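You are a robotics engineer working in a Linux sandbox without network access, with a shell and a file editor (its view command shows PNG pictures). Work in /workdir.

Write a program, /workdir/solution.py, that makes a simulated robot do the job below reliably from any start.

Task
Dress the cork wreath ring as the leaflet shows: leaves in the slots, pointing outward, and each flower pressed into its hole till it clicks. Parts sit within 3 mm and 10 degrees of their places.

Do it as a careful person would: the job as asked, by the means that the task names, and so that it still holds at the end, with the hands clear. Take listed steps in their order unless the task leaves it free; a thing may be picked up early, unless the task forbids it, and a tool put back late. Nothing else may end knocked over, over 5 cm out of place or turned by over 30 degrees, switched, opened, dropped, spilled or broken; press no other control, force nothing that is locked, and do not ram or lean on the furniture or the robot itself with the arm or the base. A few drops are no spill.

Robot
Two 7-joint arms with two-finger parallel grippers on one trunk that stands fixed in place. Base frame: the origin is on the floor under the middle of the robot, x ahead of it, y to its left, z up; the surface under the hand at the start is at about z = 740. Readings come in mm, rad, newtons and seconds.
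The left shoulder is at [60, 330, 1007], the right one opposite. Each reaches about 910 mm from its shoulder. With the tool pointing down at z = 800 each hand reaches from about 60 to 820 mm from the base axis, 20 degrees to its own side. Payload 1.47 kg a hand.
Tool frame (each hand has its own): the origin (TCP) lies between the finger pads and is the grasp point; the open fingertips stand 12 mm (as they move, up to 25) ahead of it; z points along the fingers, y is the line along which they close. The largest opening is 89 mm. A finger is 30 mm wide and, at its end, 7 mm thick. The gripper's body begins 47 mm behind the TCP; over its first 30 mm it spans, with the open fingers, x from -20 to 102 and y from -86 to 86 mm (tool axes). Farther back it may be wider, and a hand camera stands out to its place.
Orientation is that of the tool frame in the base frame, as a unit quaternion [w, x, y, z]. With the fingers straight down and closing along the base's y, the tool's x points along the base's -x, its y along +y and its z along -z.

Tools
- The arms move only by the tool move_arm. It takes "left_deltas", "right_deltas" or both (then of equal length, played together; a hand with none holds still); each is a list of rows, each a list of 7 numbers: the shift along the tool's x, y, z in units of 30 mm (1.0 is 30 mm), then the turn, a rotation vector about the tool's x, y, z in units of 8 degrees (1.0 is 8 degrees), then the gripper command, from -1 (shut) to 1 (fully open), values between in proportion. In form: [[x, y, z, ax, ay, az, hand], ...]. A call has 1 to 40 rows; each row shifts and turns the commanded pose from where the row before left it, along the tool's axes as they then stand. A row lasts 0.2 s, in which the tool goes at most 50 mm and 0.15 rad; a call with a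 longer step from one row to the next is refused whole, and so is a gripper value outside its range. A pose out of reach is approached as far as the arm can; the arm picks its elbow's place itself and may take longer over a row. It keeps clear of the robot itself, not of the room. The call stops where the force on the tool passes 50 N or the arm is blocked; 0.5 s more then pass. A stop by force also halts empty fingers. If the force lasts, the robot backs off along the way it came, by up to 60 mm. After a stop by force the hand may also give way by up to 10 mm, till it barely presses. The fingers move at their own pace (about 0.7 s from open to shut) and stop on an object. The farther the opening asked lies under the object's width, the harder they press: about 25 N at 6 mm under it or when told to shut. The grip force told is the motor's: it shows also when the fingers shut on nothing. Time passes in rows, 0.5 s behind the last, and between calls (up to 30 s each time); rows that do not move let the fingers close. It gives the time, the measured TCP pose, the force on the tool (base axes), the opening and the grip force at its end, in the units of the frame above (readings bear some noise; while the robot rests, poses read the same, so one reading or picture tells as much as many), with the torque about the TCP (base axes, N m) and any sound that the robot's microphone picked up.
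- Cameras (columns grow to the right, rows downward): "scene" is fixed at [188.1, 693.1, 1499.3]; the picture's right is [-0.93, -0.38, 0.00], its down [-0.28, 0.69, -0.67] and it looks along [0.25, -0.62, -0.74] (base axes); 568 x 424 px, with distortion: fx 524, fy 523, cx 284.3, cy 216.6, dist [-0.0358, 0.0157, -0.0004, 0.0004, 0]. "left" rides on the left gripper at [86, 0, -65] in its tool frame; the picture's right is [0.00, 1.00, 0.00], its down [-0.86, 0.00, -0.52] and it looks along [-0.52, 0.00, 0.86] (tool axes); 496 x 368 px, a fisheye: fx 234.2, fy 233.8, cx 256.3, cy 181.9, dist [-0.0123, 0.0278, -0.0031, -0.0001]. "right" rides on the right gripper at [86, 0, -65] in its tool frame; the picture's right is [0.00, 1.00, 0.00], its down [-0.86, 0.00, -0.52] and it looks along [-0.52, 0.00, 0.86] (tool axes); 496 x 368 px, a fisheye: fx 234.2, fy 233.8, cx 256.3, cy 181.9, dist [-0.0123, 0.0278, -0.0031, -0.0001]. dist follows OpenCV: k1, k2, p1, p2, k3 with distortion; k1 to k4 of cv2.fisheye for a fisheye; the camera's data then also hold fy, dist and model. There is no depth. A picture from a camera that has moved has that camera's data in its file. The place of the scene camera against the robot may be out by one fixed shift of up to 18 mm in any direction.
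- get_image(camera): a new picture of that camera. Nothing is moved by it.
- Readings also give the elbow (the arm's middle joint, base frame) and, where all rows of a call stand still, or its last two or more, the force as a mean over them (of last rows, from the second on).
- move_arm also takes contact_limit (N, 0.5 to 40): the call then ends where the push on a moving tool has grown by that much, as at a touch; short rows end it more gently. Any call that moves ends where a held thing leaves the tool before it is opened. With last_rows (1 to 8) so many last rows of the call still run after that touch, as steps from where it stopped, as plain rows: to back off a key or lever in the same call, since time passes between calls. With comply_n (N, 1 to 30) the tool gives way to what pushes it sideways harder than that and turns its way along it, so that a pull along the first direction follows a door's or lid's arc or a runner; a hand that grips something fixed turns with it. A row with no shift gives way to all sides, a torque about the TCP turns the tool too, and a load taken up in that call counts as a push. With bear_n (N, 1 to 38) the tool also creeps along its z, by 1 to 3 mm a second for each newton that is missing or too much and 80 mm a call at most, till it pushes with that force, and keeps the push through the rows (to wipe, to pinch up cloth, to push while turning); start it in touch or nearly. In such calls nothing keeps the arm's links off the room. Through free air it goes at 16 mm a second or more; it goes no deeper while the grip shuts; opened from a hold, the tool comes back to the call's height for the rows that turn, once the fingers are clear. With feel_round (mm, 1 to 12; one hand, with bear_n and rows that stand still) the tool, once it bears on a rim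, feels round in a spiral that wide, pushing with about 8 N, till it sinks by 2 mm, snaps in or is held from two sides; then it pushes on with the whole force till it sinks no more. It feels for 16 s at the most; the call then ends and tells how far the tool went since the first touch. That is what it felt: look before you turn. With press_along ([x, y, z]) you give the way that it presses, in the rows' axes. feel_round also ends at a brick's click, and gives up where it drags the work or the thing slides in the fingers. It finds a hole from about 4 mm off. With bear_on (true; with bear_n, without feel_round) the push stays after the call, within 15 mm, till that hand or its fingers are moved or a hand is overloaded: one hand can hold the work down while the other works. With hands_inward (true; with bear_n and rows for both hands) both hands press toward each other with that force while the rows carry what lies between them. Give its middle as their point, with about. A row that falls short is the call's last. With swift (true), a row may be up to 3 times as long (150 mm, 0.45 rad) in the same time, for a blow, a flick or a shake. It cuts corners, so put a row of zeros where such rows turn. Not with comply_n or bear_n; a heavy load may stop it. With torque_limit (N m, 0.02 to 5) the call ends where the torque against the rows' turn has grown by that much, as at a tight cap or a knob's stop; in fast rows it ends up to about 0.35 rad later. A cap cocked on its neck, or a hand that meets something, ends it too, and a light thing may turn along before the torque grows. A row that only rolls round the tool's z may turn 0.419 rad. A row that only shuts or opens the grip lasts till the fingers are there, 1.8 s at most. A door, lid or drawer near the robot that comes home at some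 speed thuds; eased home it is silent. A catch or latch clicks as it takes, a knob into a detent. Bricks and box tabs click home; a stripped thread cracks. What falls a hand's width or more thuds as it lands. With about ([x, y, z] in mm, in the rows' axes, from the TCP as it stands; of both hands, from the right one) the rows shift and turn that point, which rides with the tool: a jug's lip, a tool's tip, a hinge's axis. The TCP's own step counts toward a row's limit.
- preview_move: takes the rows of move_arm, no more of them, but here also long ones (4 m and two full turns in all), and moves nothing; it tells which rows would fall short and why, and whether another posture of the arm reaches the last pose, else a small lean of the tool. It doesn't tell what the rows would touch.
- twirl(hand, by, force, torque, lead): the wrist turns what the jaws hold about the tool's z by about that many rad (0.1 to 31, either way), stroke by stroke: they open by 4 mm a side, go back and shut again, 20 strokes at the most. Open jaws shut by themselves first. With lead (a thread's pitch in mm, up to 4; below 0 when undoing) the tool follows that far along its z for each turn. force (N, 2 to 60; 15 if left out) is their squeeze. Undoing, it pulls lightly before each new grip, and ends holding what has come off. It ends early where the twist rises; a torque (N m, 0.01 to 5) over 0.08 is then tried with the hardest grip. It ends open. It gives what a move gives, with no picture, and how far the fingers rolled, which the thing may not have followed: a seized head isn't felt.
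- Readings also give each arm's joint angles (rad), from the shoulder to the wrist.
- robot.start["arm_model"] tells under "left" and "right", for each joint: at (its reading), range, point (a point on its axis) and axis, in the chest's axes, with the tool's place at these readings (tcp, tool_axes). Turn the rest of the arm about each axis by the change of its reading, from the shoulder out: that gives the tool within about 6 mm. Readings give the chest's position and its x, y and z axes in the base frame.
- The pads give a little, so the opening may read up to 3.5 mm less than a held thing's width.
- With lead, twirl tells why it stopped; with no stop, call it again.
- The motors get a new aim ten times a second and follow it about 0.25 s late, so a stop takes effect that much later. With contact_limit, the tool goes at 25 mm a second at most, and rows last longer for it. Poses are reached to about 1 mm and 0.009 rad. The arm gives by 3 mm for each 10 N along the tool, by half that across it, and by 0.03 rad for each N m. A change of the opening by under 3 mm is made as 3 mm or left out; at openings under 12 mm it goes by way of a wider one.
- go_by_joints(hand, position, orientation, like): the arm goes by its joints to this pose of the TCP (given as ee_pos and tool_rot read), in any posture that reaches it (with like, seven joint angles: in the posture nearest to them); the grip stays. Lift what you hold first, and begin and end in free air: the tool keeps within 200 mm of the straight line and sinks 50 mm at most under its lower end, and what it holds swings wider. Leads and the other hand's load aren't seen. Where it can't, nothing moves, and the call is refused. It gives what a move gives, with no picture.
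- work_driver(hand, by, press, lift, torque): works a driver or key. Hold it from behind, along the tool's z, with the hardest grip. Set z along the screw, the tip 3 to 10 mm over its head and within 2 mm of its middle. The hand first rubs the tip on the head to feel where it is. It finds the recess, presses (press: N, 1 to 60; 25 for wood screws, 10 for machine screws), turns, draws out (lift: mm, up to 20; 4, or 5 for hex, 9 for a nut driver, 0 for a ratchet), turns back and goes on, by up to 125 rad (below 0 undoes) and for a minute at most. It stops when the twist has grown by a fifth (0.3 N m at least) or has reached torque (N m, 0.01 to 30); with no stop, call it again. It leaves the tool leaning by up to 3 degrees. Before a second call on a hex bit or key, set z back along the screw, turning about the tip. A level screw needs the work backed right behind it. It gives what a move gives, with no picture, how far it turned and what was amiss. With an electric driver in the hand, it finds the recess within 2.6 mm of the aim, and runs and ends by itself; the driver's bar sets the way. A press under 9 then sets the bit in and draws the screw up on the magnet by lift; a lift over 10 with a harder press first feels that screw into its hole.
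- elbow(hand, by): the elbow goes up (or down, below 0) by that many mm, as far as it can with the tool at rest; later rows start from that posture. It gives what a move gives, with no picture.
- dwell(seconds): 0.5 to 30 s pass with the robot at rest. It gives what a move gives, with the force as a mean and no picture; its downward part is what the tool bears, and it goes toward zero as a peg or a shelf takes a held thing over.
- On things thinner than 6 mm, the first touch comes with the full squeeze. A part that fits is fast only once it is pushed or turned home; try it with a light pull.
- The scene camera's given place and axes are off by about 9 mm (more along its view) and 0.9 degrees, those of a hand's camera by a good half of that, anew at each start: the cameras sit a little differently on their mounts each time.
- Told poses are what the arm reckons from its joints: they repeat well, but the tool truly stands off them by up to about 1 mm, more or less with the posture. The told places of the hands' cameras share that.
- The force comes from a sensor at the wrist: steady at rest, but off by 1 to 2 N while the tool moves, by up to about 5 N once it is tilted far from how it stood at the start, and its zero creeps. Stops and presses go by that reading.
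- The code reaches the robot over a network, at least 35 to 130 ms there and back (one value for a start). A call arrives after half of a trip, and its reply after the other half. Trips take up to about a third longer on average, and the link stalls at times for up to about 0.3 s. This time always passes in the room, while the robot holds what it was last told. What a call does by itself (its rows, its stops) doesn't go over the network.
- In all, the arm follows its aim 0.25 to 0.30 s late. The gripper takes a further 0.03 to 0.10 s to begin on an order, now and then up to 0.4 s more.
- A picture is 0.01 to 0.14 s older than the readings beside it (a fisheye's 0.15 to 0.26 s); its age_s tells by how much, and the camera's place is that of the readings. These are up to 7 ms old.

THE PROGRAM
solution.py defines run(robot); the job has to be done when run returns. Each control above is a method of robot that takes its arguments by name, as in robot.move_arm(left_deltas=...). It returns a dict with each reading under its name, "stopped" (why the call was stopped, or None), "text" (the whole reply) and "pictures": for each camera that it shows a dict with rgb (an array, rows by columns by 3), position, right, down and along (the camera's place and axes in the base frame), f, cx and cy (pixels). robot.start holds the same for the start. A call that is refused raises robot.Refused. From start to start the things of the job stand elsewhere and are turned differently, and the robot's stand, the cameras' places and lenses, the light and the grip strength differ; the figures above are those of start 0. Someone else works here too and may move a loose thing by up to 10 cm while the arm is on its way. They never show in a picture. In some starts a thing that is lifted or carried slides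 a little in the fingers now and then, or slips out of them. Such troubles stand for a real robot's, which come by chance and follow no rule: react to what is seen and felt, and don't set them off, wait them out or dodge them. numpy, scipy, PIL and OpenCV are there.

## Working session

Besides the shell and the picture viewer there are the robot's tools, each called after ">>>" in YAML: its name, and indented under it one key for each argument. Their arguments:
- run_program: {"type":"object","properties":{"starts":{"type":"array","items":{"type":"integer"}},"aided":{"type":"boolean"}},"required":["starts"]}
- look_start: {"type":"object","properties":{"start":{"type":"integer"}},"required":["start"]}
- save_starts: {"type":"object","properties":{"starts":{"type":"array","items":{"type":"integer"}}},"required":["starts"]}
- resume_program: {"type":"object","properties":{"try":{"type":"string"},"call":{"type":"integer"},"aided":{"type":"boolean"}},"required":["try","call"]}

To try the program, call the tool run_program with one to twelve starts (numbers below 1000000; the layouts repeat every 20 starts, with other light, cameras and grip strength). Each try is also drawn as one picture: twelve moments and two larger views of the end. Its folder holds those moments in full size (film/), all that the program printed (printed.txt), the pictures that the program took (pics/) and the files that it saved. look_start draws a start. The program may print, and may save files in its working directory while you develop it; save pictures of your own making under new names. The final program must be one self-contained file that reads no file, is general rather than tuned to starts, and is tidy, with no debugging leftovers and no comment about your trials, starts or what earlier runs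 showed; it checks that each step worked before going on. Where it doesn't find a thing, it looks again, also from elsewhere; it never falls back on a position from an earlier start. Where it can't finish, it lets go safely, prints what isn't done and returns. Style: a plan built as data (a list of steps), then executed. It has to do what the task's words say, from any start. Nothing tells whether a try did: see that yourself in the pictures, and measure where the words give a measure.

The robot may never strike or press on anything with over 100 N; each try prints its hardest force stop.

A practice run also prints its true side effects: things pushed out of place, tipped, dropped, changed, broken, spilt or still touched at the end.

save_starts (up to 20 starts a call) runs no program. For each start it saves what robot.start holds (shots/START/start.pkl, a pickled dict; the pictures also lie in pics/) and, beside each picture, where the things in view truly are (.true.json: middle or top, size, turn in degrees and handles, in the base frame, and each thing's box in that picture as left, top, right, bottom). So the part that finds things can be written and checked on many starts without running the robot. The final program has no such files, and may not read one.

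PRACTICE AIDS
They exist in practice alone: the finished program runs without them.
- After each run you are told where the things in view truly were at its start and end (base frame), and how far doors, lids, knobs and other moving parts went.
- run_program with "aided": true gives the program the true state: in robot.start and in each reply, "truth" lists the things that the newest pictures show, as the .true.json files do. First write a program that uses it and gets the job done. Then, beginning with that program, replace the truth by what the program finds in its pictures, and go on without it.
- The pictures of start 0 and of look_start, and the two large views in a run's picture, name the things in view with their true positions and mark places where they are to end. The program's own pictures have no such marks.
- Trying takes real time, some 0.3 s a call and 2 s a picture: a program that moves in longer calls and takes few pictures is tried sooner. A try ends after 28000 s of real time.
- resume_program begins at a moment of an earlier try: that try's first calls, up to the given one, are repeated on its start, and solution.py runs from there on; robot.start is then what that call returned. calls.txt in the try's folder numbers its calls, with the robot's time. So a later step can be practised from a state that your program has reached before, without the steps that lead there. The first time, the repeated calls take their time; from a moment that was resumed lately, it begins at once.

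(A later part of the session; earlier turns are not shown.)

```bash
cd /workdir; ls; wc -l src/*.py; cat src/a_base.py src/b_view.py
```

```text
__pycache__
build.py
cal0.py
close.pkl
fits.pkl
kin.py
lens.pkl
lib0.py
lv.py
meas.py
mont.py
off.py
pics
runs
shots
show.py
sol.py
sol_old.py
solution.py
src
start0
stats.py
t1.py
t10.py
t11.py
t12.py
t13.py
t14.py
t15.py
t16.py
t17.py
t18.py
t19.py
t2.py
t20.py
t21.py
t22.py
t23.py
t24.py
t25.py
t26.py
t27.py
t28.py
t29.py
t3.py
t30.py
t31.py
t32.py
t33.py
t34.py
t35.py
t36.py
t37.py
t4.py
t5.py
t6.py
t7.py
t8.py
t9.py
tail1.py
tail2.py
tail3.py
truth.py
v
vis0.py
  148 src/a_base.py
  274 src/b_view.py
  203 src/c_parts.py
  201 src/d_arm.py
  150 src/e_site.py
  168 src/f_job.py
  371 src/g_job.py
   28 src/z_dev.py
 1543 total
"""Dress the cork wreath: leaves into its slots, then roses, poppies and dahlias into its holes.

Lengths are in mm and angles in degrees; a pose is a 4 x 4 matrix in the base frame.
"""
import re
from collections import namedtuple
from dataclasses import dataclass
from functools import lru_cache
from itertools import chain, cycle, product

import cv2
import numpy as np
from numpy.linalg import inv, norm
from scipy.optimize import least_squares
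from scipy.spatial.transform import Rotation

# ---------------------------------------------------------------- the things

TABLE, BOARD_TOP, RING_TOP = 740.0, 758.0, 764.0
BOARD_HALVES = ((124.0, 111.5), (111.0, 111.0))
RING_INNER, RING_OUTER, HOLE_RADIUS, SLOT_RADIUS = 67.0, 128.0, 96.3, 114.4

# Places on the ring: radius, and angle anticlockwise from the bow.
PLACES = {f'slot {k + 1}': (SLOT_RADIUS, 54 + 36 * k) for k in range(8)}
PLACES.update({f'hole {k}': (HOLE_RADIUS, 36 * k) for k in range(1, 10)})

# The leaflet: its steps in order, and where each kind of part goes.
LEAFLET = (('leaf', [f'slot {k}' for k in range(1, 9)]),
           ('rose', ['hole 1', 'hole 5', 'hole 9']),
           ('poppy', ['hole 2', 'hole 4', 'hole 7']),
           ('dahlia', ['hole 3', 'hole 6', 'hole 8']))


class Trouble(Exception):
    """A step did not work out."""


# ---------------------------------------------------------------- geometry

def shift(x=0.0, y=0.0, z=0.0):
    pose = np.eye(4)
    pose[:3, 3] = x, y, z
    return pose


def turn(x=0.0, y=0.0, z=0.0):
    """The pose that turns by a rotation vector."""
    pose = np.eye(4)
    pose[:3, :3] = cv2.Rodrigues(np.radians([x, y, z]))[0]
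    return pose


def nudge(six):
    return shift(*six[:3]) @ turn(*six[3:6])


def rotation_vector(pose):
    return np.degrees(Rotation.from_matrix(pose[:3, :3]).as_rotvec())


def place(pose, points):
    return np.asarray(points, float) @ pose[:3, :3].T + pose[:3, 3]


def heading(vector):
    return np.degrees(np.arctan2(vector[1], vector[0]))


def tilt(pose):
    return np.degrees(np.arccos(np.clip(pose[2, 2], -1, 1)))


def wrap(angle):
    return (angle + 180) % 360 - 180


def compass(angles):
    angles = np.radians(angles)
    return np.stack([np.cos(angles), np.sin(angles)], -1)


def tool_pose(point, yaw, pitch=0.0):
    """Fingers down, the camera facing yaw; a positive pitch raises the camera."""
    return shift(*point) @ turn(z=yaw) @ turn(y=180 + pitch)


def tool_angles(pose):
    """A tool's turn, split into a lean (about x and y) and the yaw that its camera faces before that."""
    axis = np.cross((0, 0, -1), pose[:3, 2])
    lean = axis * (180 - tilt(pose)) / (norm(axis) + 1e-12)
    return np.array([*lean[:2], heading(-(turn(*-lean) @ pose)[:, 0])])


def box(xs, ys, zs, step=1000.0):
    """A lattice of points that fills a box."""
    axes = [np.linspace(a, b, 2 + int(abs(b - a) / step)) for a, b in (xs, ys, zs)]
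    return np.array(list(product(*axes)))


def lathe(*profile):
    """Points on a body of revolution, from (radius, height) pairs."""
    circle = compass(np.arange(0, 360, 20))
    return np.vstack([np.c_[r * circle, np.full(len(circle), z)] for r, z in profile])


def blade(*sections):
    """Points on a stretch of blade, from (x, half width, height) triples."""
    return np.array([p for x, w, z in sections for p in ((x, 0, z - w / 10), (x, w, z), (x, -w, z))])


# A part's origin lies where it meets the ring, z up; a leaf points along its x.
# pieces: convex pieces of its outline; size: its radius round its middle; peg: the tip that
# goes into the ring; hold: the point that the fingers take; width: their opening then.
Shape = namedtuple('Shape', 'pieces middle size peg hold width')


def flower(*head):
    stalk = [lathe((5.5, 0), (9, 6)), lathe((1, -14), (2, -12.5), (2, 0))]
    return Shape([lathe(*head)] + stalk, (0, 0, 21), 24, (0, 0, -14), (0, 0, 23), 44)


SHAPES = {
    'leaf': Shape([lathe((6.9, -0.6), (6.9, 10.8), (4, 14.7)), box((0, 13.5), (-3, 3), (-0.6, 3.4)),
                   blade((6, 4, 4.1), (13, 10, 6.7), (21, 13.5, 8.6), (29, 14.4, 9.6)),
                   blade((29, 14.4, 9.6), (38, 13.3, 9.5), (48, 8.9, 7.6), (57.6, 0.5, 3.8))],
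                  (25, 0, 8), 34, (0, 0, -13), (0, 0, 8), 14),
    'rose': flower((10, 6.8), (16.3, 8.6), (20.1, 12.4), (22.2, 17.8), (23.6, 29.8), (14.6, 34)),
    'poppy': flower((11, 7), (17.2, 8.7), (21.2, 14), (22.8, 23), (24, 32), (20, 35)),
    'dahlia': flower((10, 6.6), (21.1, 10.2), (22, 20.4), (19.4, 26.9), (13.9, 33.7), (7.6, 37.5)),
}


def fingertip(opening):
    """How far the fingertips stand ahead of the TCP."""
    return np.interp(opening, (0, 13, 30, 46, 55, 70, 89), (24.6, 25.5, 25.1, 23.6, 22.3, 19, 12.7))


def finger_pieces(opening, step=1000.0):
    tip, half = fingertip(opening), opening / 2
    one = [box((-15.5, 15.5), (half, half + 7), (tip - 10, tip), step),
           box((-15.5, 15.5), (half, half + 13.5), (tip - 41, tip - 10), step),
           np.vstack([box((-15, 15), (half - 2, half + 21), (tip - 52, tip - 38), 2 * step),
                      box((-15, 15), (half + 10, half + 52), (-60, tip - 67), 2 * step)])]
    return one + [piece * (1, -1, 1) for piece in one]


HAND_BODY = np.vstack([box((-27, 27), (-55, 55), (-90, -47), 14), box((-58, -30), (-17, 17), (-122, -80), 14),
                       box((60, 112), (-15, 15), (-100, -50), 14), box((-50, 50), (-55, 55), (-300, -130), 40)])


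# ---------------------------------------------------------------- pictures

PLAIN, HIDDEN = 0, 9
LABELS = {'leaf': 1, 'rose': 2, 'poppy': 3, 'dahlia': 4, 'bow': 5}
CELL = 2.5
GRID = np.stack(np.meshgrid(np.arange(150, 950, CELL), np.arange(-800, 800, CELL), indexing='ij'), -1)


def disc(radius):
    size = 2 * max(1, int(round(radius))) + 1
    return cv2.getStructuringElement(cv2.MORPH_ELLIPSE, (size, size))


def grow(mask, radius):
    return cv2.dilate(mask.astype(np.uint8), disc(radius)) > 0


def shrink(mask, radius):
    return ~grow(~mask, radius)


def blur(image, sigma):
    return cv2.GaussianBlur(image.astype(np.float32), (0, 0), sigma)


def wood_colour(rgb):
    pixels = rgb[:320:4, ::4].reshape(-1, 3).astype(np.float32)
    r, g, b = pixels.T
    woody = (r > 0.95 * g) & (g > 1.1 * b) & (b > 0.25 * r) & (g > 20)
    return np.median(pixels[woody] if woody.any() else pixels, 0) + 1e-3


class View:
    """A hand camera's picture. Colours are scaled so that wood is a grey of about 1."""

    def __init__(self, picture, tool, opening, lens):
        axes = np.array([picture['right'], picture['down'], picture['along']], float).T
        u, _, vt = np.linalg.svd(axes)
        self.told = shift(*picture['position'])
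        self.told[:3, :3] = u @ vt
        self.told_focal = np.array([picture['f'], picture['fy']])
        self.centre = np.array([picture['cx'], picture['cy']])
        self.bend = np.r_[picture['dist'][3::-1], 1]
        self.rgb, self.tool, self.opening = picture['rgb'], tool, opening
        self.wood = wood_colour(self.rgb)
        self.adjust(lens)
        self.labels = self.classify()

    def adjust(self, lens):
        """Apply a calibration: shift, turn and relative change of focal length."""
        self.pose = self.told @ nudge(lens)
        self.eye, self.focal = self.pose[:3, 3], self.told_focal * (1 + lens[6])

    def pixels(self, points):
        local = (np.asarray(points, float) - self.eye) @ self.pose[:3, :3]
        across = np.hypot(local[..., 0], local[..., 1]) + 1e-9
        angle = np.arctan2(across, local[..., 2])
        scale = angle * np.polyval(self.bend, angle ** 2) / across
        return local[..., :2] * scale[..., None] * self.focal + self.centre

    def rays(self, pixels):
        flat = (np.asarray(pixels, float) - self.centre) / self.focal
        angle = radius = norm(flat, axis=-1) + 1e-9
        for _ in range(6):
            angle = radius / np.polyval(self.bend, angle ** 2)
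        local = np.concatenate([flat * (np.sin(angle) / radius)[..., None], np.cos(angle)[..., None]], -1)
        return local @ self.pose[:3, :3].T

    def on_level(self, pixels, z):
        rays = self.rays(pixels)
        return self.eye + rays * ((z - self.eye[2]) / rays[..., 2:])

    def colours(self):
        return self.rgb.astype(np.float32) / self.wood

    def classify(self):
        r, g, b = cv2.split(blur(self.colours(), 0.6))
        labels = np.full(r.shape, PLAIN, np.uint8)
        bluish = (b >= 1.5 * r) & (g < 0.55 * b - 0.04)
        labels[(b < 0.5 * g - 0.06) & (g > 0.5 * r)] = LABELS['poppy']
        labels[(g > 1.35 * r + 0.03) & (g > 1.35 * b + 0.03)] = LABELS['leaf']
        labels[(b < 1.5 * r) & (b > g) & (g < 0.45 * r - 0.03)] = LABELS['rose']
        labels[bluish & (g < 0.8 * r)] = LABELS['dahlia']
        labels[bluish & (g > 1.2 * r)] = LABELS['bow']
        hidden = self.draw(self.tool, finger_pieces(self.opening))
        rows, columns = np.indices(hidden.shape)
        hidden |= (rows >= 328) | (np.hypot(columns - self.centre[0], rows - self.centre[1]) > 1.06 * self.focal[0])
        labels[grow(hidden, 1)] = HIDDEN
        return labels

    def draw(self, pose, pieces):
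        """The pixels that convex pieces cover."""
        mask = np.zeros(self.rgb.shape[:2], np.uint8)
        for piece in pieces:
            corners = np.round(8 * self.pixels(place(pose, piece))).astype(np.int32)
            cv2.fillConvexPoly(mask, cv2.convexHull(corners), 1, shift=3)
        return mask > 0

    def labels_at(self, points):
        return np.pad(self.labels, 1, constant_values=HIDDEN)[tuple(
            np.clip(np.round(self.pixels(points)[:, ::-1]).astype(int) + 1, 0, np.add(self.labels.shape, 1)).T)]

    def ignore(self, pose, pieces):
        self.labels[grow(self.draw(pose, pieces), 2)] = HIDDEN

    def from_above(self, image, z, grid=GRID):
        """The image laid onto a level, and which of the grid's cells the camera sees."""
        at = self.pixels(np.dstack([grid, np.full(grid.shape[:2], z)])).astype(np.float32)
        seen = cv2.remap((self.labels != HIDDEN).astype(np.float32), at, None, cv2.INTER_LINEAR) > 0.99
        return cv2.remap(image.astype(np.float32), at, None, cv2.INTER_LINEAR), seen


def trust(view):
    """How much a view counts in each cell: the nearer, the more."""
    return (1 + (norm(GRID - view.eye[:2], axis=-1) / 400) ** 2) ** -3


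def share(views, select, z):
    """For each cell of a level, the share of the views in which it shows what select picks."""
    hits, looks = np.zeros((2,) + GRID.shape[:2], np.float32)
    for view in views:
        image, seen = view.from_above(select(view), z)
        hits += image * seen * trust(view)
        looks += seen * trust(view)
    return hits / np.maximum(looks, 0.05)


def cell(points):
    index = np.round((np.asarray(points)[..., :2] - GRID[0, 0]) / CELL).astype(int)
    return np.clip(index[..., 0], 0, GRID.shape[0] - 1), np.clip(index[..., 1], 0, GRID.shape[1] - 1)


def peaks(score, least, spacing, most=12):
    """The places where a score map is highest, best first."""
    score, found = score.copy(), []
    while len(found) < most and score.max() > least:
        found.append(GRID[np.unravel_index(score.argmax(), score.shape)])
        score[norm(GRID - found[-1], axis=-1) < spacing] = 0
    return found


# ---------------------------------------------------------------- ring and boards

def edge_field(views, z):
    """Unit vectors that point from dark to bright wherever a level shows an edge."""
    total, looks = np.zeros(GRID.shape, np.float32), np.zeros(GRID.shape[:2], np.float32)
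    for view in views:
        light, seen = view.from_above(np.log(view.colours()[..., 0] + 0.1), z)
        slope = np.dstack(np.gradient(blur(light, 0.8)))
        weight = shrink(seen, 2) * trust(view)
        total += slope / (norm(slope, axis=-1, keepdims=True) + 0.02) * weight[..., None]
        looks += weight
    return total / np.maximum(looks, 0.05)[..., None]


def match_outline(field, points, inward):
    """For each cell, how well a bright thing with this outline fits there (1 at best)."""
    half = int(np.abs(points).max() / CELL) + 2
    kernel = np.zeros((2 * half + 1, 2 * half + 1, 2), np.float32)
    np.add.at(kernel, tuple(np.round(points / CELL).astype(int).T + half), inward / len(points))
    return sum(cv2.filter2D(field[..., k], -1, kernel[..., k], borderType=cv2.BORDER_CONSTANT) for k in (0, 1))


Board = namedtuple('Board', 'pose half')


def find_boards(views):
    """The two boards that the parts come on, as far as they are to be seen."""
    field, steps, boards = edge_field(views, BOARD_TOP), np.linspace(-1, 1, 60), []
    for half, side in zip(BOARD_HALVES, (1, -1)):
        sides = [((s, t, 0), (-s, 0, 0)) for s in (-1, 1) for t in steps]
        sides += [((t, s, 0), (0, -s, 0)) for s in (-1, 1) for t in steps]
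        points, inward = np.array(sides).transpose(1, 0, 2)
        best, best_yaw = np.zeros((2,) + GRID.shape[:2])
        for yaw in np.arange(-30, 31, 1.5):
            score = match_outline(field, *(place(turn(z=yaw), p)[:, :2] for p in (points * (*half, 0), inward)))
            best_yaw[score > best] = yaw
            best = np.maximum(best, score)
        for at in peaks(best * (side * GRID[..., 1] > 0), 0.3, 0, 1):
            boards.append(Board(shift(*at, BOARD_TOP) @ turn(z=best_yaw[cell(at)]), half))
            note('board', at, best_yaw[cell(at)], best[cell(at)])
    return boards


def find_ring(views):
    """The ring's rough pose, x toward the bow, or None."""
    out = compass(np.arange(0, 360, 2))
    score = match_outline(edge_field(views, RING_TOP), np.vstack([RING_INNER * out, RING_OUTER * out]),
                          np.vstack([out, -out]))
    blue = share(views, lambda view: view.labels == LABELS['bow'], RING_TOP + 5)
    for centre in peaks(score, 0.3, 100, 2):
        offsets = GRID - centre
        weights = blue * (abs(norm(offsets, axis=-1) - HOLE_RADIUS) < 28)
        along = np.array([weights[norm(offsets - HOLE_RADIUS * way, axis=-1) < 35].sum() for way in out[::5]])
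        if along.max() * CELL ** 2 > 60:
            weights = weights * (norm(offsets - HOLE_RADIUS * out[::5][along.argmax()], axis=-1) < 45)
            return shift(*centre, RING_TOP) @ turn(z=heading(np.tensordot(weights, offsets, 2)))
    return None


def seat(ring, name):
    """The pose of a part that sits in its place."""
    radius, angle = PLACES[name]
    return ring @ turn(z=angle) @ shift(radius)


MARKS = np.array([seat(np.eye(4), name)[:3, 3] for name in PLACES])


def dark_marks(view, ring):
    """The middles of the open holes and slots on and near the ring."""
    span = np.arange(-150, 150, 0.5)
    grid = ring[:2, 3] + np.stack(np.meshgrid(span, span, indexing='ij'), -1)
    light, seen = view.from_above(view.colours()[..., 0], RING_TOP, grid)
    plain = view.from_above(shrink(view.labels != PLAIN, 1), RING_TOP, grid)[0] < 0.5
    light = blur(light, 1.0)
    cork = blur(cv2.morphologyEx(blur(light, 1.5), cv2.MORPH_CLOSE, disc(11)), 2)
    dark = 1 - light / (cork + 1e-3)
    count, blobs, stats, _ = cv2.connectedComponentsWithStats(((dark > 0.42) & (cork > 0.25)).astype(np.uint8))
    found = []
    for k, (left, top, wide, high, area) in enumerate(stats[1:], 1):
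        if 16 < area < 330 and max(wide, high) < 32 and min(left, top) > 4:
            patch = np.s_[top - 4:top + high + 4, left - 4:left + wide + 4]
            blob = grow(blobs[patch] == k, 2)
            weights = np.clip(dark[patch] - 0.3, 0, 0.35) * blob
            if dark[patch][blob].max() > 0.55 and (seen[patch] & plain[patch])[grow(blob, 2)].all():
                found.append([*np.tensordot(weights, grid[patch], 2) / weights.sum(), RING_TOP])
    return np.reshape(found, (-1, 3))


def match_marks(marks, ring, gate):
    """Refine the ring's pose on its marks. Gives the pose and {index of place: its mark}."""
    pairs = {}
    for reach in (gate, gate / 2, gate / 3) if len(marks) else ():
        gaps = norm(place(ring, MARKS)[:, None] - marks, axis=-1)
        pairs = {k: marks[row.argmin()] for k, row in enumerate(gaps) if row.min() < reach}
        if not pairs:
            break

        def misfit(move):
            errors = place(ring @ shift(*move[:2]) @ turn(z=move[2]), MARKS[list(pairs)]) - list(pairs.values())
            return np.r_[errors[:, :2].ravel(), 0.02 * move[:2], 0.1 * move[2]]

        move = least_squares(misfit, np.zeros(3), loss='soft_l1', f_scale=0.5).x
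        ring = ring @ shift(*move[:2]) @ turn(z=move[2])
    return ring, pairs


def match_leaves(view, ring, names):
    """Refine the ring's pose on the leaves that sit in the named slots."""
    if len(names) < 3:
        return ring
    blades = np.vstack([place(seat(np.eye(4), name), box((16, 44), (-7, 7), (9, 9), 7)) for name in names])
    green = blur(view.labels == LABELS['leaf'], 2.5)
    poses = [ring @ shift(x, y) @ turn(z=yaw) for x, y, yaw in box((-4, 4), (-4, 4), (-15, 15), 1.01)]
    at = view.pixels([place(pose, blades) for pose in poses]).astype(np.float32)
    return poses[cv2.remap(green, at, None, cv2.INTER_LINEAR).sum(1).argmax()]


def calibrate(sightings, ring):
    """Fit a camera's mount and the ring's pose to (view, indices of places, pixels) triples."""
    spread = np.array([5, 5, 8, 0.7, 0.7, 0.7, 0.01])

    def misfit(x):
        marks, errors = place(ring @ shift(*x[7:9]) @ turn(z=x[9]), MARKS), [0.3 * x[:7] / spread]
        for view, indices, pixels in sightings:
            view.adjust(x[:7])
            errors.append((view.pixels(marks[indices]) - pixels).ravel())
        return np.concatenate(errors)

    x = least_squares(misfit, np.zeros(10), loss='soft_l1', f_scale=0.5, x_scale=np.r_[spread, 5, 5, 2]).x
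    return x[:7], ring @ shift(*x[7:9]) @ turn(z=x[9]), np.median(abs(misfit(x)[7:]))
```

```bash
cd /workdir; cat src/c_parts.py src/d_arm.py
```

```text
# ---------------------------------------------------------------- leaves and flowers

WAYS = compass(np.arange(0, 360, 6))
Part = namedtuple('Part', 'kind pose quality')


def crossings(field, valid):
    """Sub-pixel (column, row) points where a field changes its sign."""
    found = []
    for step in ((0, 1), (1, 0)):
        here, there = np.s_[:field.shape[0] - step[0], :field.shape[1] - step[1]], np.s_[step[0]:, step[1]:]
        change = (field[here] * field[there] < 0) & valid[here] & valid[there]
        fraction = field[here][change] / (field[here] - field[there])[change]
        found.append(np.argwhere(change) + fraction[:, None] * step)
    return np.vstack(found)[:, ::-1]


def local_colour(colours, mask):
    return blur(colours * mask[..., None], 1.5) / (blur(mask, 1.5)[..., None] + 1e-6)


class Outline:
    """What one picture shows of a part, drawn on the plane through it that faces the camera."""

    def __init__(self, view, kind, middle):
        self.eye, self.depth = view.eye, norm(middle - view.eye)
        ahead = (middle - view.eye) / self.depth
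        right = np.cross(view.pose[:3, 1], ahead)
        right /= norm(right)
        self.axes = np.c_[right, np.cross(ahead, right), ahead]
        scale, reach = view.focal[0] / self.depth, SHAPES[kind].size + 16
        spot, half = view.pixels(middle).round().astype(int), int(1.2 * reach * scale)
        corner = np.clip(spot - half, 0, np.array(view.labels.shape[::-1]) - 8)
        far = np.maximum(spot + half, corner + 8)
        window = np.s_[corner[1]:far[1], corner[0]:far[0]]
        colours, labels = view.colours()[window], view.labels[window]

        own = labels == LABELS[kind]
        if kind == 'poppy':
            own = grow(shrink(own, 1), 1)
            own |= shrink(grow(own, 15 * scale), 15 * scale) & (blur(colours, 0.6)[..., 2] < 0.4)
        own = shrink(grow(own | (labels == LABELS['leaf']), 1), 1) & (labels != HIDDEN)
        other = grow(grow(shrink((labels != PLAIN) & ~own, 1), 1), 1) & ~own
        wood = ~own & ~other

        core, ground = shrink(own, 1), shrink(wood, 1)
        inner, outer = local_colour(colours, core + 0.02 * own), local_colour(colours, ground)
        blend = ((colours - outer) * (inner - outer)).sum(-1) / (((inner - outer) ** 2).sum(-1) + 1e-6)
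        blend = np.where(core, 1, np.where(shrink(wood, 2), 0, blend))
        edge = self.flatten(view.eye + view.rays(crossings(blend - 0.5, grow(ground, 3) & ~grow(other, 1)) + corner))
        edge = edge[norm(edge, axis=1) < reach]
        self.edge = edge[::1 + len(edge) // 110] @ WAYS.T

        every = max(1, int(round(1.4 * scale)))
        rows, columns = np.mgrid[:own.shape[0]:every, :own.shape[1]:every]
        spots = self.flatten(view.eye + view.rays(np.dstack([columns, rows]) + corner))
        near = norm(spots, axis=-1) < reach
        self.own, self.wood = spots[own[rows, columns] & near], spots[wood[rows, columns] & near]

    def flatten(self, points):
        local = (points - self.eye) @ self.axes
        return self.depth * local[..., :2] / local[..., 2:]

    def distance(self, pose, pieces, spots):
        """How far spots, given by their reach along WAYS, lie outside the posed pieces (below 0: inside)."""
        starts = np.cumsum([0] + [len(piece) for piece in pieces[:-1]])
        bounds = np.maximum.reduceat(self.flatten(place(pose, np.vstack(pieces))) @ WAYS.T, starts)
        return (spots - bounds[:, None]).max(2).min(0)

    def overlap(self, pose, pieces):
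        """Counts: the part's spots that are covered, those missed nearby, and wood that is covered."""
        outside = self.distance(pose, pieces, self.own @ WAYS.T)
        return np.array([(outside < 0.5).sum(), ((outside > 0.5) & (outside < 8)).sum(),
                         (self.distance(pose, pieces, self.wood @ WAYS.T) < -0.5).sum()])


def edge_errors(kind, pose, outlines, soft):
    """The edges' distances from a posed part, damped beyond soft."""
    errors = np.concatenate([o.distance(pose, SHAPES[kind].pieces, o.edge) for o in outlines])
    return np.sign(errors) * soft * np.sqrt(np.log1p((errors / soft) ** 2))


def fit_pose(kind, pose, outlines, spread):
    """Move a part's pose onto its outlines; the smaller a spread, the stiffer that axis of the part."""
    to_middle = shift(*SHAPES[kind].middle)
    before, after, x = pose @ to_middle, inv(to_middle), np.zeros(6)
    for soft in (2.0, 0.8):
        x = least_squares(lambda x: np.r_[edge_errors(kind, before @ nudge(x) @ after, outlines, soft), x / spread],
                          x, method='lm', x_scale=[1, 1, 1, 3, 3, 3], ftol=2e-3, max_nfev=80).x
    return before @ nudge(x) @ after


def quality(kind, pose, outlines):
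    """How well a pose explains the outlines, from 0 to 1."""
    covered, missed, wrong = sum(o.overlap(pose, SHAPES[kind].pieces) for o in outlines)
    return covered / (covered + missed + wrong + 1.0)


def triangulate(outlines):
    """The point behind the middles of the blobs."""
    matrix, vector = np.zeros((3, 3)), np.zeros(3)
    for o in outlines:
        centre = np.zeros(2)
        for reach in (32, 28, 28):
            near = o.own[norm(o.own - centre, axis=1) < reach]
            centre = near.mean(0) if len(near) else centre
        ray = o.axes @ np.r_[centre, o.depth]
        across = np.eye(3) - np.outer(ray, ray) / (ray @ ray)
        matrix += across + 1e-3 * np.eye(3)
        vector += across @ o.eye + 1e-3 * (o.eye + o.depth * o.axes[:, 2])
    return np.linalg.solve(matrix, vector)


# The ways in which a part can rest: its turn, how stiff that is, its origin's heights over the table,
# and how much better than the others it has to fit.
Rest = namedtuple('Rest', 'turn spread heights doubt', defaults=[0.0])
LEAF_RESTS = [Rest(turn(y=9), (1, 30, 90), (13, 14, 18, 24, 31, 37)),
              Rest(turn(y=8) @ turn(x=180), (1, 30, 90), (16, 22, 28, 34, 40)),
              Rest(turn(x=72), (5, 5, 90), (11, 14, 22, 30, 36)),
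              Rest(turn(x=-72), (5, 5, 90), (11, 14, 22, 30, 36))]
FLOWER_RESTS = [Rest(turn(), (0.2, 0.2, 0.2), (14, 18, 24, 28, 32)),
                Rest(turn(y=54), (60, 0.5, 0.2), (10, 28, 34)),
                Rest(turn(y=88), (60, 0.5, 0.2), (22, 40, 46), 0.01),
                Rest(turn(y=180), (0.2, 0.2, 0.2), (36, 54, 60), 0.04)]


def locate(kind, views, middle):
    """The part of this kind that the views show near a point, or None."""
    for _ in range(2):
        outlines = [o for o in (Outline(view, kind, middle) for view in views) if len(o.edge) > 12]
        if len(outlines) < 2:
            return None
        middle = triangulate(outlines)
    found = []
    for rest in LEAF_RESTS if kind == 'leaf' else FLOWER_RESTS:
        yaws = range(0, 360, 20) if max(rest.spread) > 1 else [0]
        guesses = [shift(*middle) @ turn(z=yaw) @ rest.turn @ inv(shift(*SHAPES[kind].middle)) for yaw in yaws]
        costs = np.array([norm(edge_errors(kind, pose, outlines, 3.0)) for pose in guesses])
        dips = [k for k in costs.argsort() if costs[k] <= min(costs[k - 1], costs[(k + 1) % len(costs)])]
        for k in dips[:2]:
            pose = fit_pose(kind, guesses[k], outlines, np.r_[50, 50, 50, rest.spread])
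            afloat = min(abs(pose[2, 3] - TABLE - height) for height in rest.heights)
            found.append(Part(kind, pose, quality(kind, pose, outlines) - 0.006 * max(0, afloat - 2) - rest.doubt))
    found.sort(key=lambda part: -part.quality)
    locate.found = found
    return found[0]


def dark_rim(kind):
    """The dark outline that a hand's camera sees next to a held part's peg: its centre, points, normals."""
    if kind == 'leaf':
        normals = np.c_[-compass([-60, -48, -36, -25, 25, 36, 48, 60]), np.zeros(8)]
        return np.array([-6.9, 0, 0]), 6.9 * normals, 1.1 * normals
    normals = compass([-90, -90, -90, -50, -20, 20, 50, 90, 90, 90]) @ [[-0.64, 0, -0.77], [0, 1, 0]]
    points = 2 * normals + np.outer([3, 1.5, 0, 0, 0, 0, 0, 0, 1.5, 3], (0, 0, 1)) + (0, 0, -12)
    return np.array([0, 0, -12.0]), points, 0.8 * normals


def measure_held(view, kind, pose):
    """Correct the pose of a part that is held about upright, its peg's height being taken as known."""
    colours = blur(view.colours(), 0.5)

    def sample(points):
        return cv2.remap(colours, view.pixels(points).astype(np.float32), None, cv2.INTER_LINEAR)

    anchor, points, normals = dark_rim(kind)
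    along, across = (12, 2) if kind == 'leaf' else (20, 7)
    shifts = np.stack(np.meshgrid(np.arange(-along, along, 0.15), np.arange(-across, across, 0.15), [0.0]), -1)
    shifts = place(turn(z=heading(pose[:, 0])), shifts.reshape(-1, 1, 3))
    outside, inside = (sample(place(pose, points + side * normals) + shifts) for side in (1, -1))
    step = outside[..., 0] - inside[..., 0]
    score = np.sort(step / (outside[..., 0] + inside[..., 0] + 0.05), 1)[:, :-2].mean(1)
    if kind != 'leaf':
        score *= inside[..., 1].mean(1) > 1.15 * inside[..., 0].mean(1)
    if score.max() < 0.2:
        return None
    near = norm(shifts - shifts[score.argmax()], axis=-1)[:, 0] < 1.5
    pose = shift(*shifts[(step.mean(1) * near).argmax(), 0]) @ pose

    outlines = [Outline(view, kind, place(pose, SHAPES[kind].middle))]

    def agreement(poses):
        return np.array([np.exp(-edge_errors(kind, pose, outlines, 100) ** 2 / 2).sum() for pose in poses])

    def leaned(pose):
        leans = np.arange(-25, 26)
        poses = [pose @ shift(*anchor) @ turn(y=lean) @ shift(*-anchor) for lean in leans]
        return poses[np.argmax((agreement(poses) + 3) / (1 + (leans / 20) ** 2))]

    def turned(pose):
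        """A leaf can turn on its bud; its dark midrib and its edges show how far."""
        poses = [pose @ turn(z=yaw) for yaw in np.arange(-32, 32.1, 0.5)]
        rib = np.c_[np.arange(14, 48), np.zeros(34), np.full(34, 8.5)]
        red, green, _ = np.moveaxis([sample(np.array([place(pose, rib + (0, y, 0)) for pose in poses]))
                                     for y in (0, 1.3, -1.3)], -1, 0)
        beside = green[1:].min(0) * (green > 1.3 * red).all(0)
        lit = beside > 0.6 * np.percentile(beside, 97)
        darker = (np.clip((beside - green[0]) / (green[0] + 0.1), 0, 0.3) * lit).sum(1) / (lit.sum(1) + 6)
        return poses[np.argmax(darker + 0.001 * agreement(poses))]

    return leaned(turned(pose)) if kind == 'leaf' else leaned(pose)


# ---------------------------------------------------------------- an arm

LOOK_HEIGHT, CARRY_HEIGHT, PARK_HEIGHT = 870.0, 895.0, 1000.0


class Arm:
    def __init__(self, robot, side):
        self.robot, self.side, self.sign = robot, side, 1 if side == 'left' else -1
        start, chest = robot.start, shift(*robot.start['chest position'])
        chest[:3, :3], self.model = np.transpose(start['chest axes']), start['arm_model'][side]
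        self.chest, self.shoulder = chest, place(chest, self.model['point'][0])
        self.lens, self.clicked, self.ground = np.zeros(7), False, Ground(np.full(GRID.shape[:2], TABLE))
        self.read(start)
        self.asked = self.opening
        self.load = None  # the kind of part that it holds, and that part's pose in the hand

    def read(self, reply, aim=None):
        """Take in a reply. The aim is the commanded pose, from which the next rows start."""
        self.pose = shift(*reply[f'{self.side}_ee_pos'])
        self.pose[:3, :3] = Rotation.from_quat(np.roll(reply[f'{self.side}_tool_rot'], -1)).as_matrix()
        self.opening, self.joints = reply[f'{self.side}_opening'], reply[f'{self.side}_joint angles']
        self.clicked |= bool(re.search('heard.*(snap|click)', reply['text']))
        self.stopped = reply.get('stopped')
        self.aim = self.pose if self.stopped or aim is None else aim
        self.force = np.array(reply[f'{self.side}_force'])

    # -- where it gets to

    def forward(self, joints):
        """The hand's pose at these joint angles."""
        pose, model, hand = self.chest, self.model, shift(*self.model['tcp'])
        for point, axis, change in zip(np.array(model['point']), model['axis'], np.subtract(joints, model['at'])):
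            pose = pose @ shift(*point) @ turn(*np.degrees(change) * np.array(axis)) @ shift(*-point)
        hand[:3, :3] = np.transpose(model['tool_axes'])
        return pose @ hand

    def posture(self, goal):
        """The joint angles for a pose with the elbow straight up, where it stays off the wall."""
        def misfit(joints):
            error = inv(goal) @ self.forward(joints)
            return np.r_[error[:3, 3], 4 * rotation_vector(error), 300 * joints[2]]

        guess = [-self.sign * self.bearing(goal[:3, 3]), 0, 0, 115, 0, 70, self.sign * (self.twist(goal) - 180)]
        joints = least_squares(misfit, np.radians(guess), method='lm', ftol=1e-3, xtol=1e-3).x
        return np.clip(np.radians(wrap(np.degrees(joints))), *np.transpose(self.model['range']) * 0.97)

    def bearing(self, point):
        return heading(np.asarray(point)[:2] - self.shoulder[:2])

    def twist(self, pose):
        """The hand's yaw against the arm. The wrist's last joint ends at 0 and at 360."""
        return (tool_angles(pose)[2] - self.bearing(pose[:3, 3])) % 360

    def stretch(self, pose):
        """How far the wrist is from the shoulder."""
        shoulder = (self.shoulder - pose[:3, 3]) @ pose[:3, :3]
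        return np.hypot(np.hypot(*shoulder[:2]) - 76, shoulder[2] + 247)

    def reaches(self, pose):
        column = norm(place(pose, ((0, 0, 0), (100, 0, -75), (0, 0, -200)))[:, :2] - self.shoulder[:2], axis=1)
        return 185 < self.stretch(pose) < 634 and column.min() > 130

    def works_at(self, pose):
        return self.reaches(pose) and self.reaches(shift(z=CARRY_HEIGHT - pose[2, 3]) @ pose)

    def clears(self, poses):
        return all(self.ground.cost(place(pose, hand_points(89))) is not None for pose in poses)

    def strain(self, pose):
        stretch = self.stretch(pose)
        return abs(self.twist(pose) - 180) / 200 + max(0, 250 - stretch, stretch - 590) / 30

    def hovering(self, point, twist, pitch=0.0):
        """A pose with the TCP at a point, or as near to it as the arm reaches with ease."""
        point = np.array(point, float)
        way = np.r_[compass(self.bearing(point)), 0] * (1 if norm((point - self.shoulder)[:2]) > 400 else -1)
        poses = (tool_pose(point - back * way, self.bearing(point) + twist, pitch) for back in range(0, 900, 10))
        return next(pose for pose in poses if self.reaches(pose) and self.stretch(pose) > 230)

    # -- moving

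    def way(self, start, goal, step):
        """The poses after start on a straight line to goal, turning the way round that the wrist allows."""
        first, last = tool_angles(start), tool_angles(goal)
        wrist = self.bearing(start[:3, 3]) + 180 + self.sign * np.degrees(self.joints[6])
        first[2] = wrist + wrap(first[2] - wrist)
        last[2] = first[2] + wrap(last[2] - first[2])
        if abs(last[2] - first[2]) > 30:
            last[2] = self.bearing(goal[:3, 3]) + self.twist(goal)
        swing = norm((last - first)[:2]) + abs(last - first)[2]
        count = int(np.ceil(max(norm(goal[:3, 3] - start[:3, 3]) / step, swing / 8.3, 1)))
        shares = np.linspace(0, 1, count + 1)[1:, None]
        return [shift(*point) @ turn(x, y) @ tool_pose((0, 0, 0), yaw) for point, (x, y, yaw) in
                zip(start[:3, 3] + shares * (goal - start)[:3, 3], first + shares * (last - first))]

    def follow(self, poses, **options):
        """Pass through the poses, a row each, unless the robot stops."""
        for k in range(0, len(poses), 40):
            path, hand = [self.aim] + poses[k:k + 40], min(1, self.asked / 44.5 - 1)
            steps = [inv(here) @ there for here, there in zip(path, path[1:])]
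            rows = np.array([[*(step[:3, 3] / 30), *(rotation_vector(step) / 8), hand] for step in steps])
            self.read(self.robot.move_arm(**{f'{self.side}_deltas': rows.tolist()}, **options), path[-1])
            if self.stopped:
                return
        # The arm stands a little off its aim at random, so one reading corrects the aim only in part.
        error = inv(self.aim) @ self.pose
        weight = 0.35 if norm(error[:3, 3]) < 1.3 else 1.0
        self.aim = self.aim @ nudge(weight * np.r_[error[:3, 3], rotation_vector(error)])

    def expect_free(self):
        if self.stopped:
            raise Trouble(f'the {self.side} arm did not get through: {self.stopped}')

    def move(self, goal, step=45.0):
        """Go straight through free air and come to rest."""
        self.follow(self.way(self.aim, goal, step) + [goal] * 2)
        self.expect_free()
        if norm(self.pose[:3, 3] - goal[:3, 3]) > 12:
            raise Trouble(f'the {self.side} arm fell short')

    def feel(self, goal, limit, step):
        """Go slowly toward goal till the push grows by limit. Tells whether it did."""
        self.follow(self.way(self.aim, goal, step) + [goal] * 2, contact_limit=limit)
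        return bool(self.stopped)

    def lift(self, by, step=20.0):
        self.move(shift(z=by) @ self.aim, step)

    def rise(self, height):
        if self.aim[2, 3] < height - 5:
            self.lift(height - self.aim[2, 3], 40)

    def glide(self, goal):
        """Go straight for a long way, raising the elbow every so often, since it drifts toward the wall."""
        for stage in self.way(self.aim, goal, 30)[::-5][::-1]:
            self.follow(self.way(self.aim, stage, 31))
            self.expect_free()
            self.read(self.robot.elbow(hand=self.side, by=200), self.aim)
            self.expect_free()

    def arc(self, goal):
        """Where the hand passes when it goes to goal by the joints."""
        return [self.forward(joints) for joints in np.linspace(self.joints, self.posture(goal), 11)[1:-1]]

    def swing(self, goal):
        """Go by the joints."""
        orientation = np.roll(Rotation.from_matrix(goal[:3, :3]).as_quat(), 1).tolist()
        try:
            reply = self.robot.go_by_joints(hand=self.side, position=goal[:3, 3].tolist(), orientation=orientation,
                                            like=self.posture(goal).tolist())
        except self.robot.Refused as refusal:
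            note('REFUSED', str(refusal), goal[:3, 3], tool_angles(goal))
            return self.glide(goal)
        self.read(reply, goal)
        self.expect_free()

    def travel(self, goal):
        """Go up, across and down. A part is carried slowly, so that it does not fly far if it slips."""
        if norm(goal[:2, 3] - self.aim[:2, 3]) > 30 or norm(rotation_vector(inv(self.aim) @ goal)) > 20:
            height = CARRY_HEIGHT if self.load else LOOK_HEIGHT
            self.rise(height)
            over = shift(z=max(0, height - goal[2, 3])) @ goal
            line, arc = self.way(self.aim, over, 35), self.arc(over)
            if self.load and self.clears(line) and all(map(self.reaches, line)):
                self.glide(over)
            elif not self.clears(arc):
                note('detour', self.aim[:3, 3], over[:3, 3])
                inner = self.shoulder[:2] + 0.7 * (arc[3][:2, 3] - self.shoulder[:2])
                self.swing(self.hovering((*inner, over[2, 3] + 20), self.twist(arc[3])))
            self.swing(over)
        self.move(goal)

    def lower(self, goal):
        """Feel the way down to a pose."""
        if self.feel(goal, 4, 4) and self.pose[2, 3] - goal[2, 3] > 3:
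            raise Trouble(f'the {self.side} hand met something on the way down')

    def park(self, beside):
        """Wait well to the side of this y."""
        self.travel(self.hovering((340, self.sign * max(340, self.sign * beside + 450), PARK_HEIGHT), 180))

    # -- fingers and camera

    def set_fingers(self, opening):
        self.asked = max(opening, 0)
        self.follow([self.aim])

    def grips(self):
        return self.load is not None and self.opening > self.asked + 1.5

    def holds(self, width):
        return abs(self.opening - width) < min(3.5, 0.6 * width)

    def look(self):
        return View(self.robot.get_image(camera=self.side)['pictures'][self.side], self.pose, self.opening, self.lens)

    def look_from(self, pose):
        self.travel(pose)
        return self.look()
```

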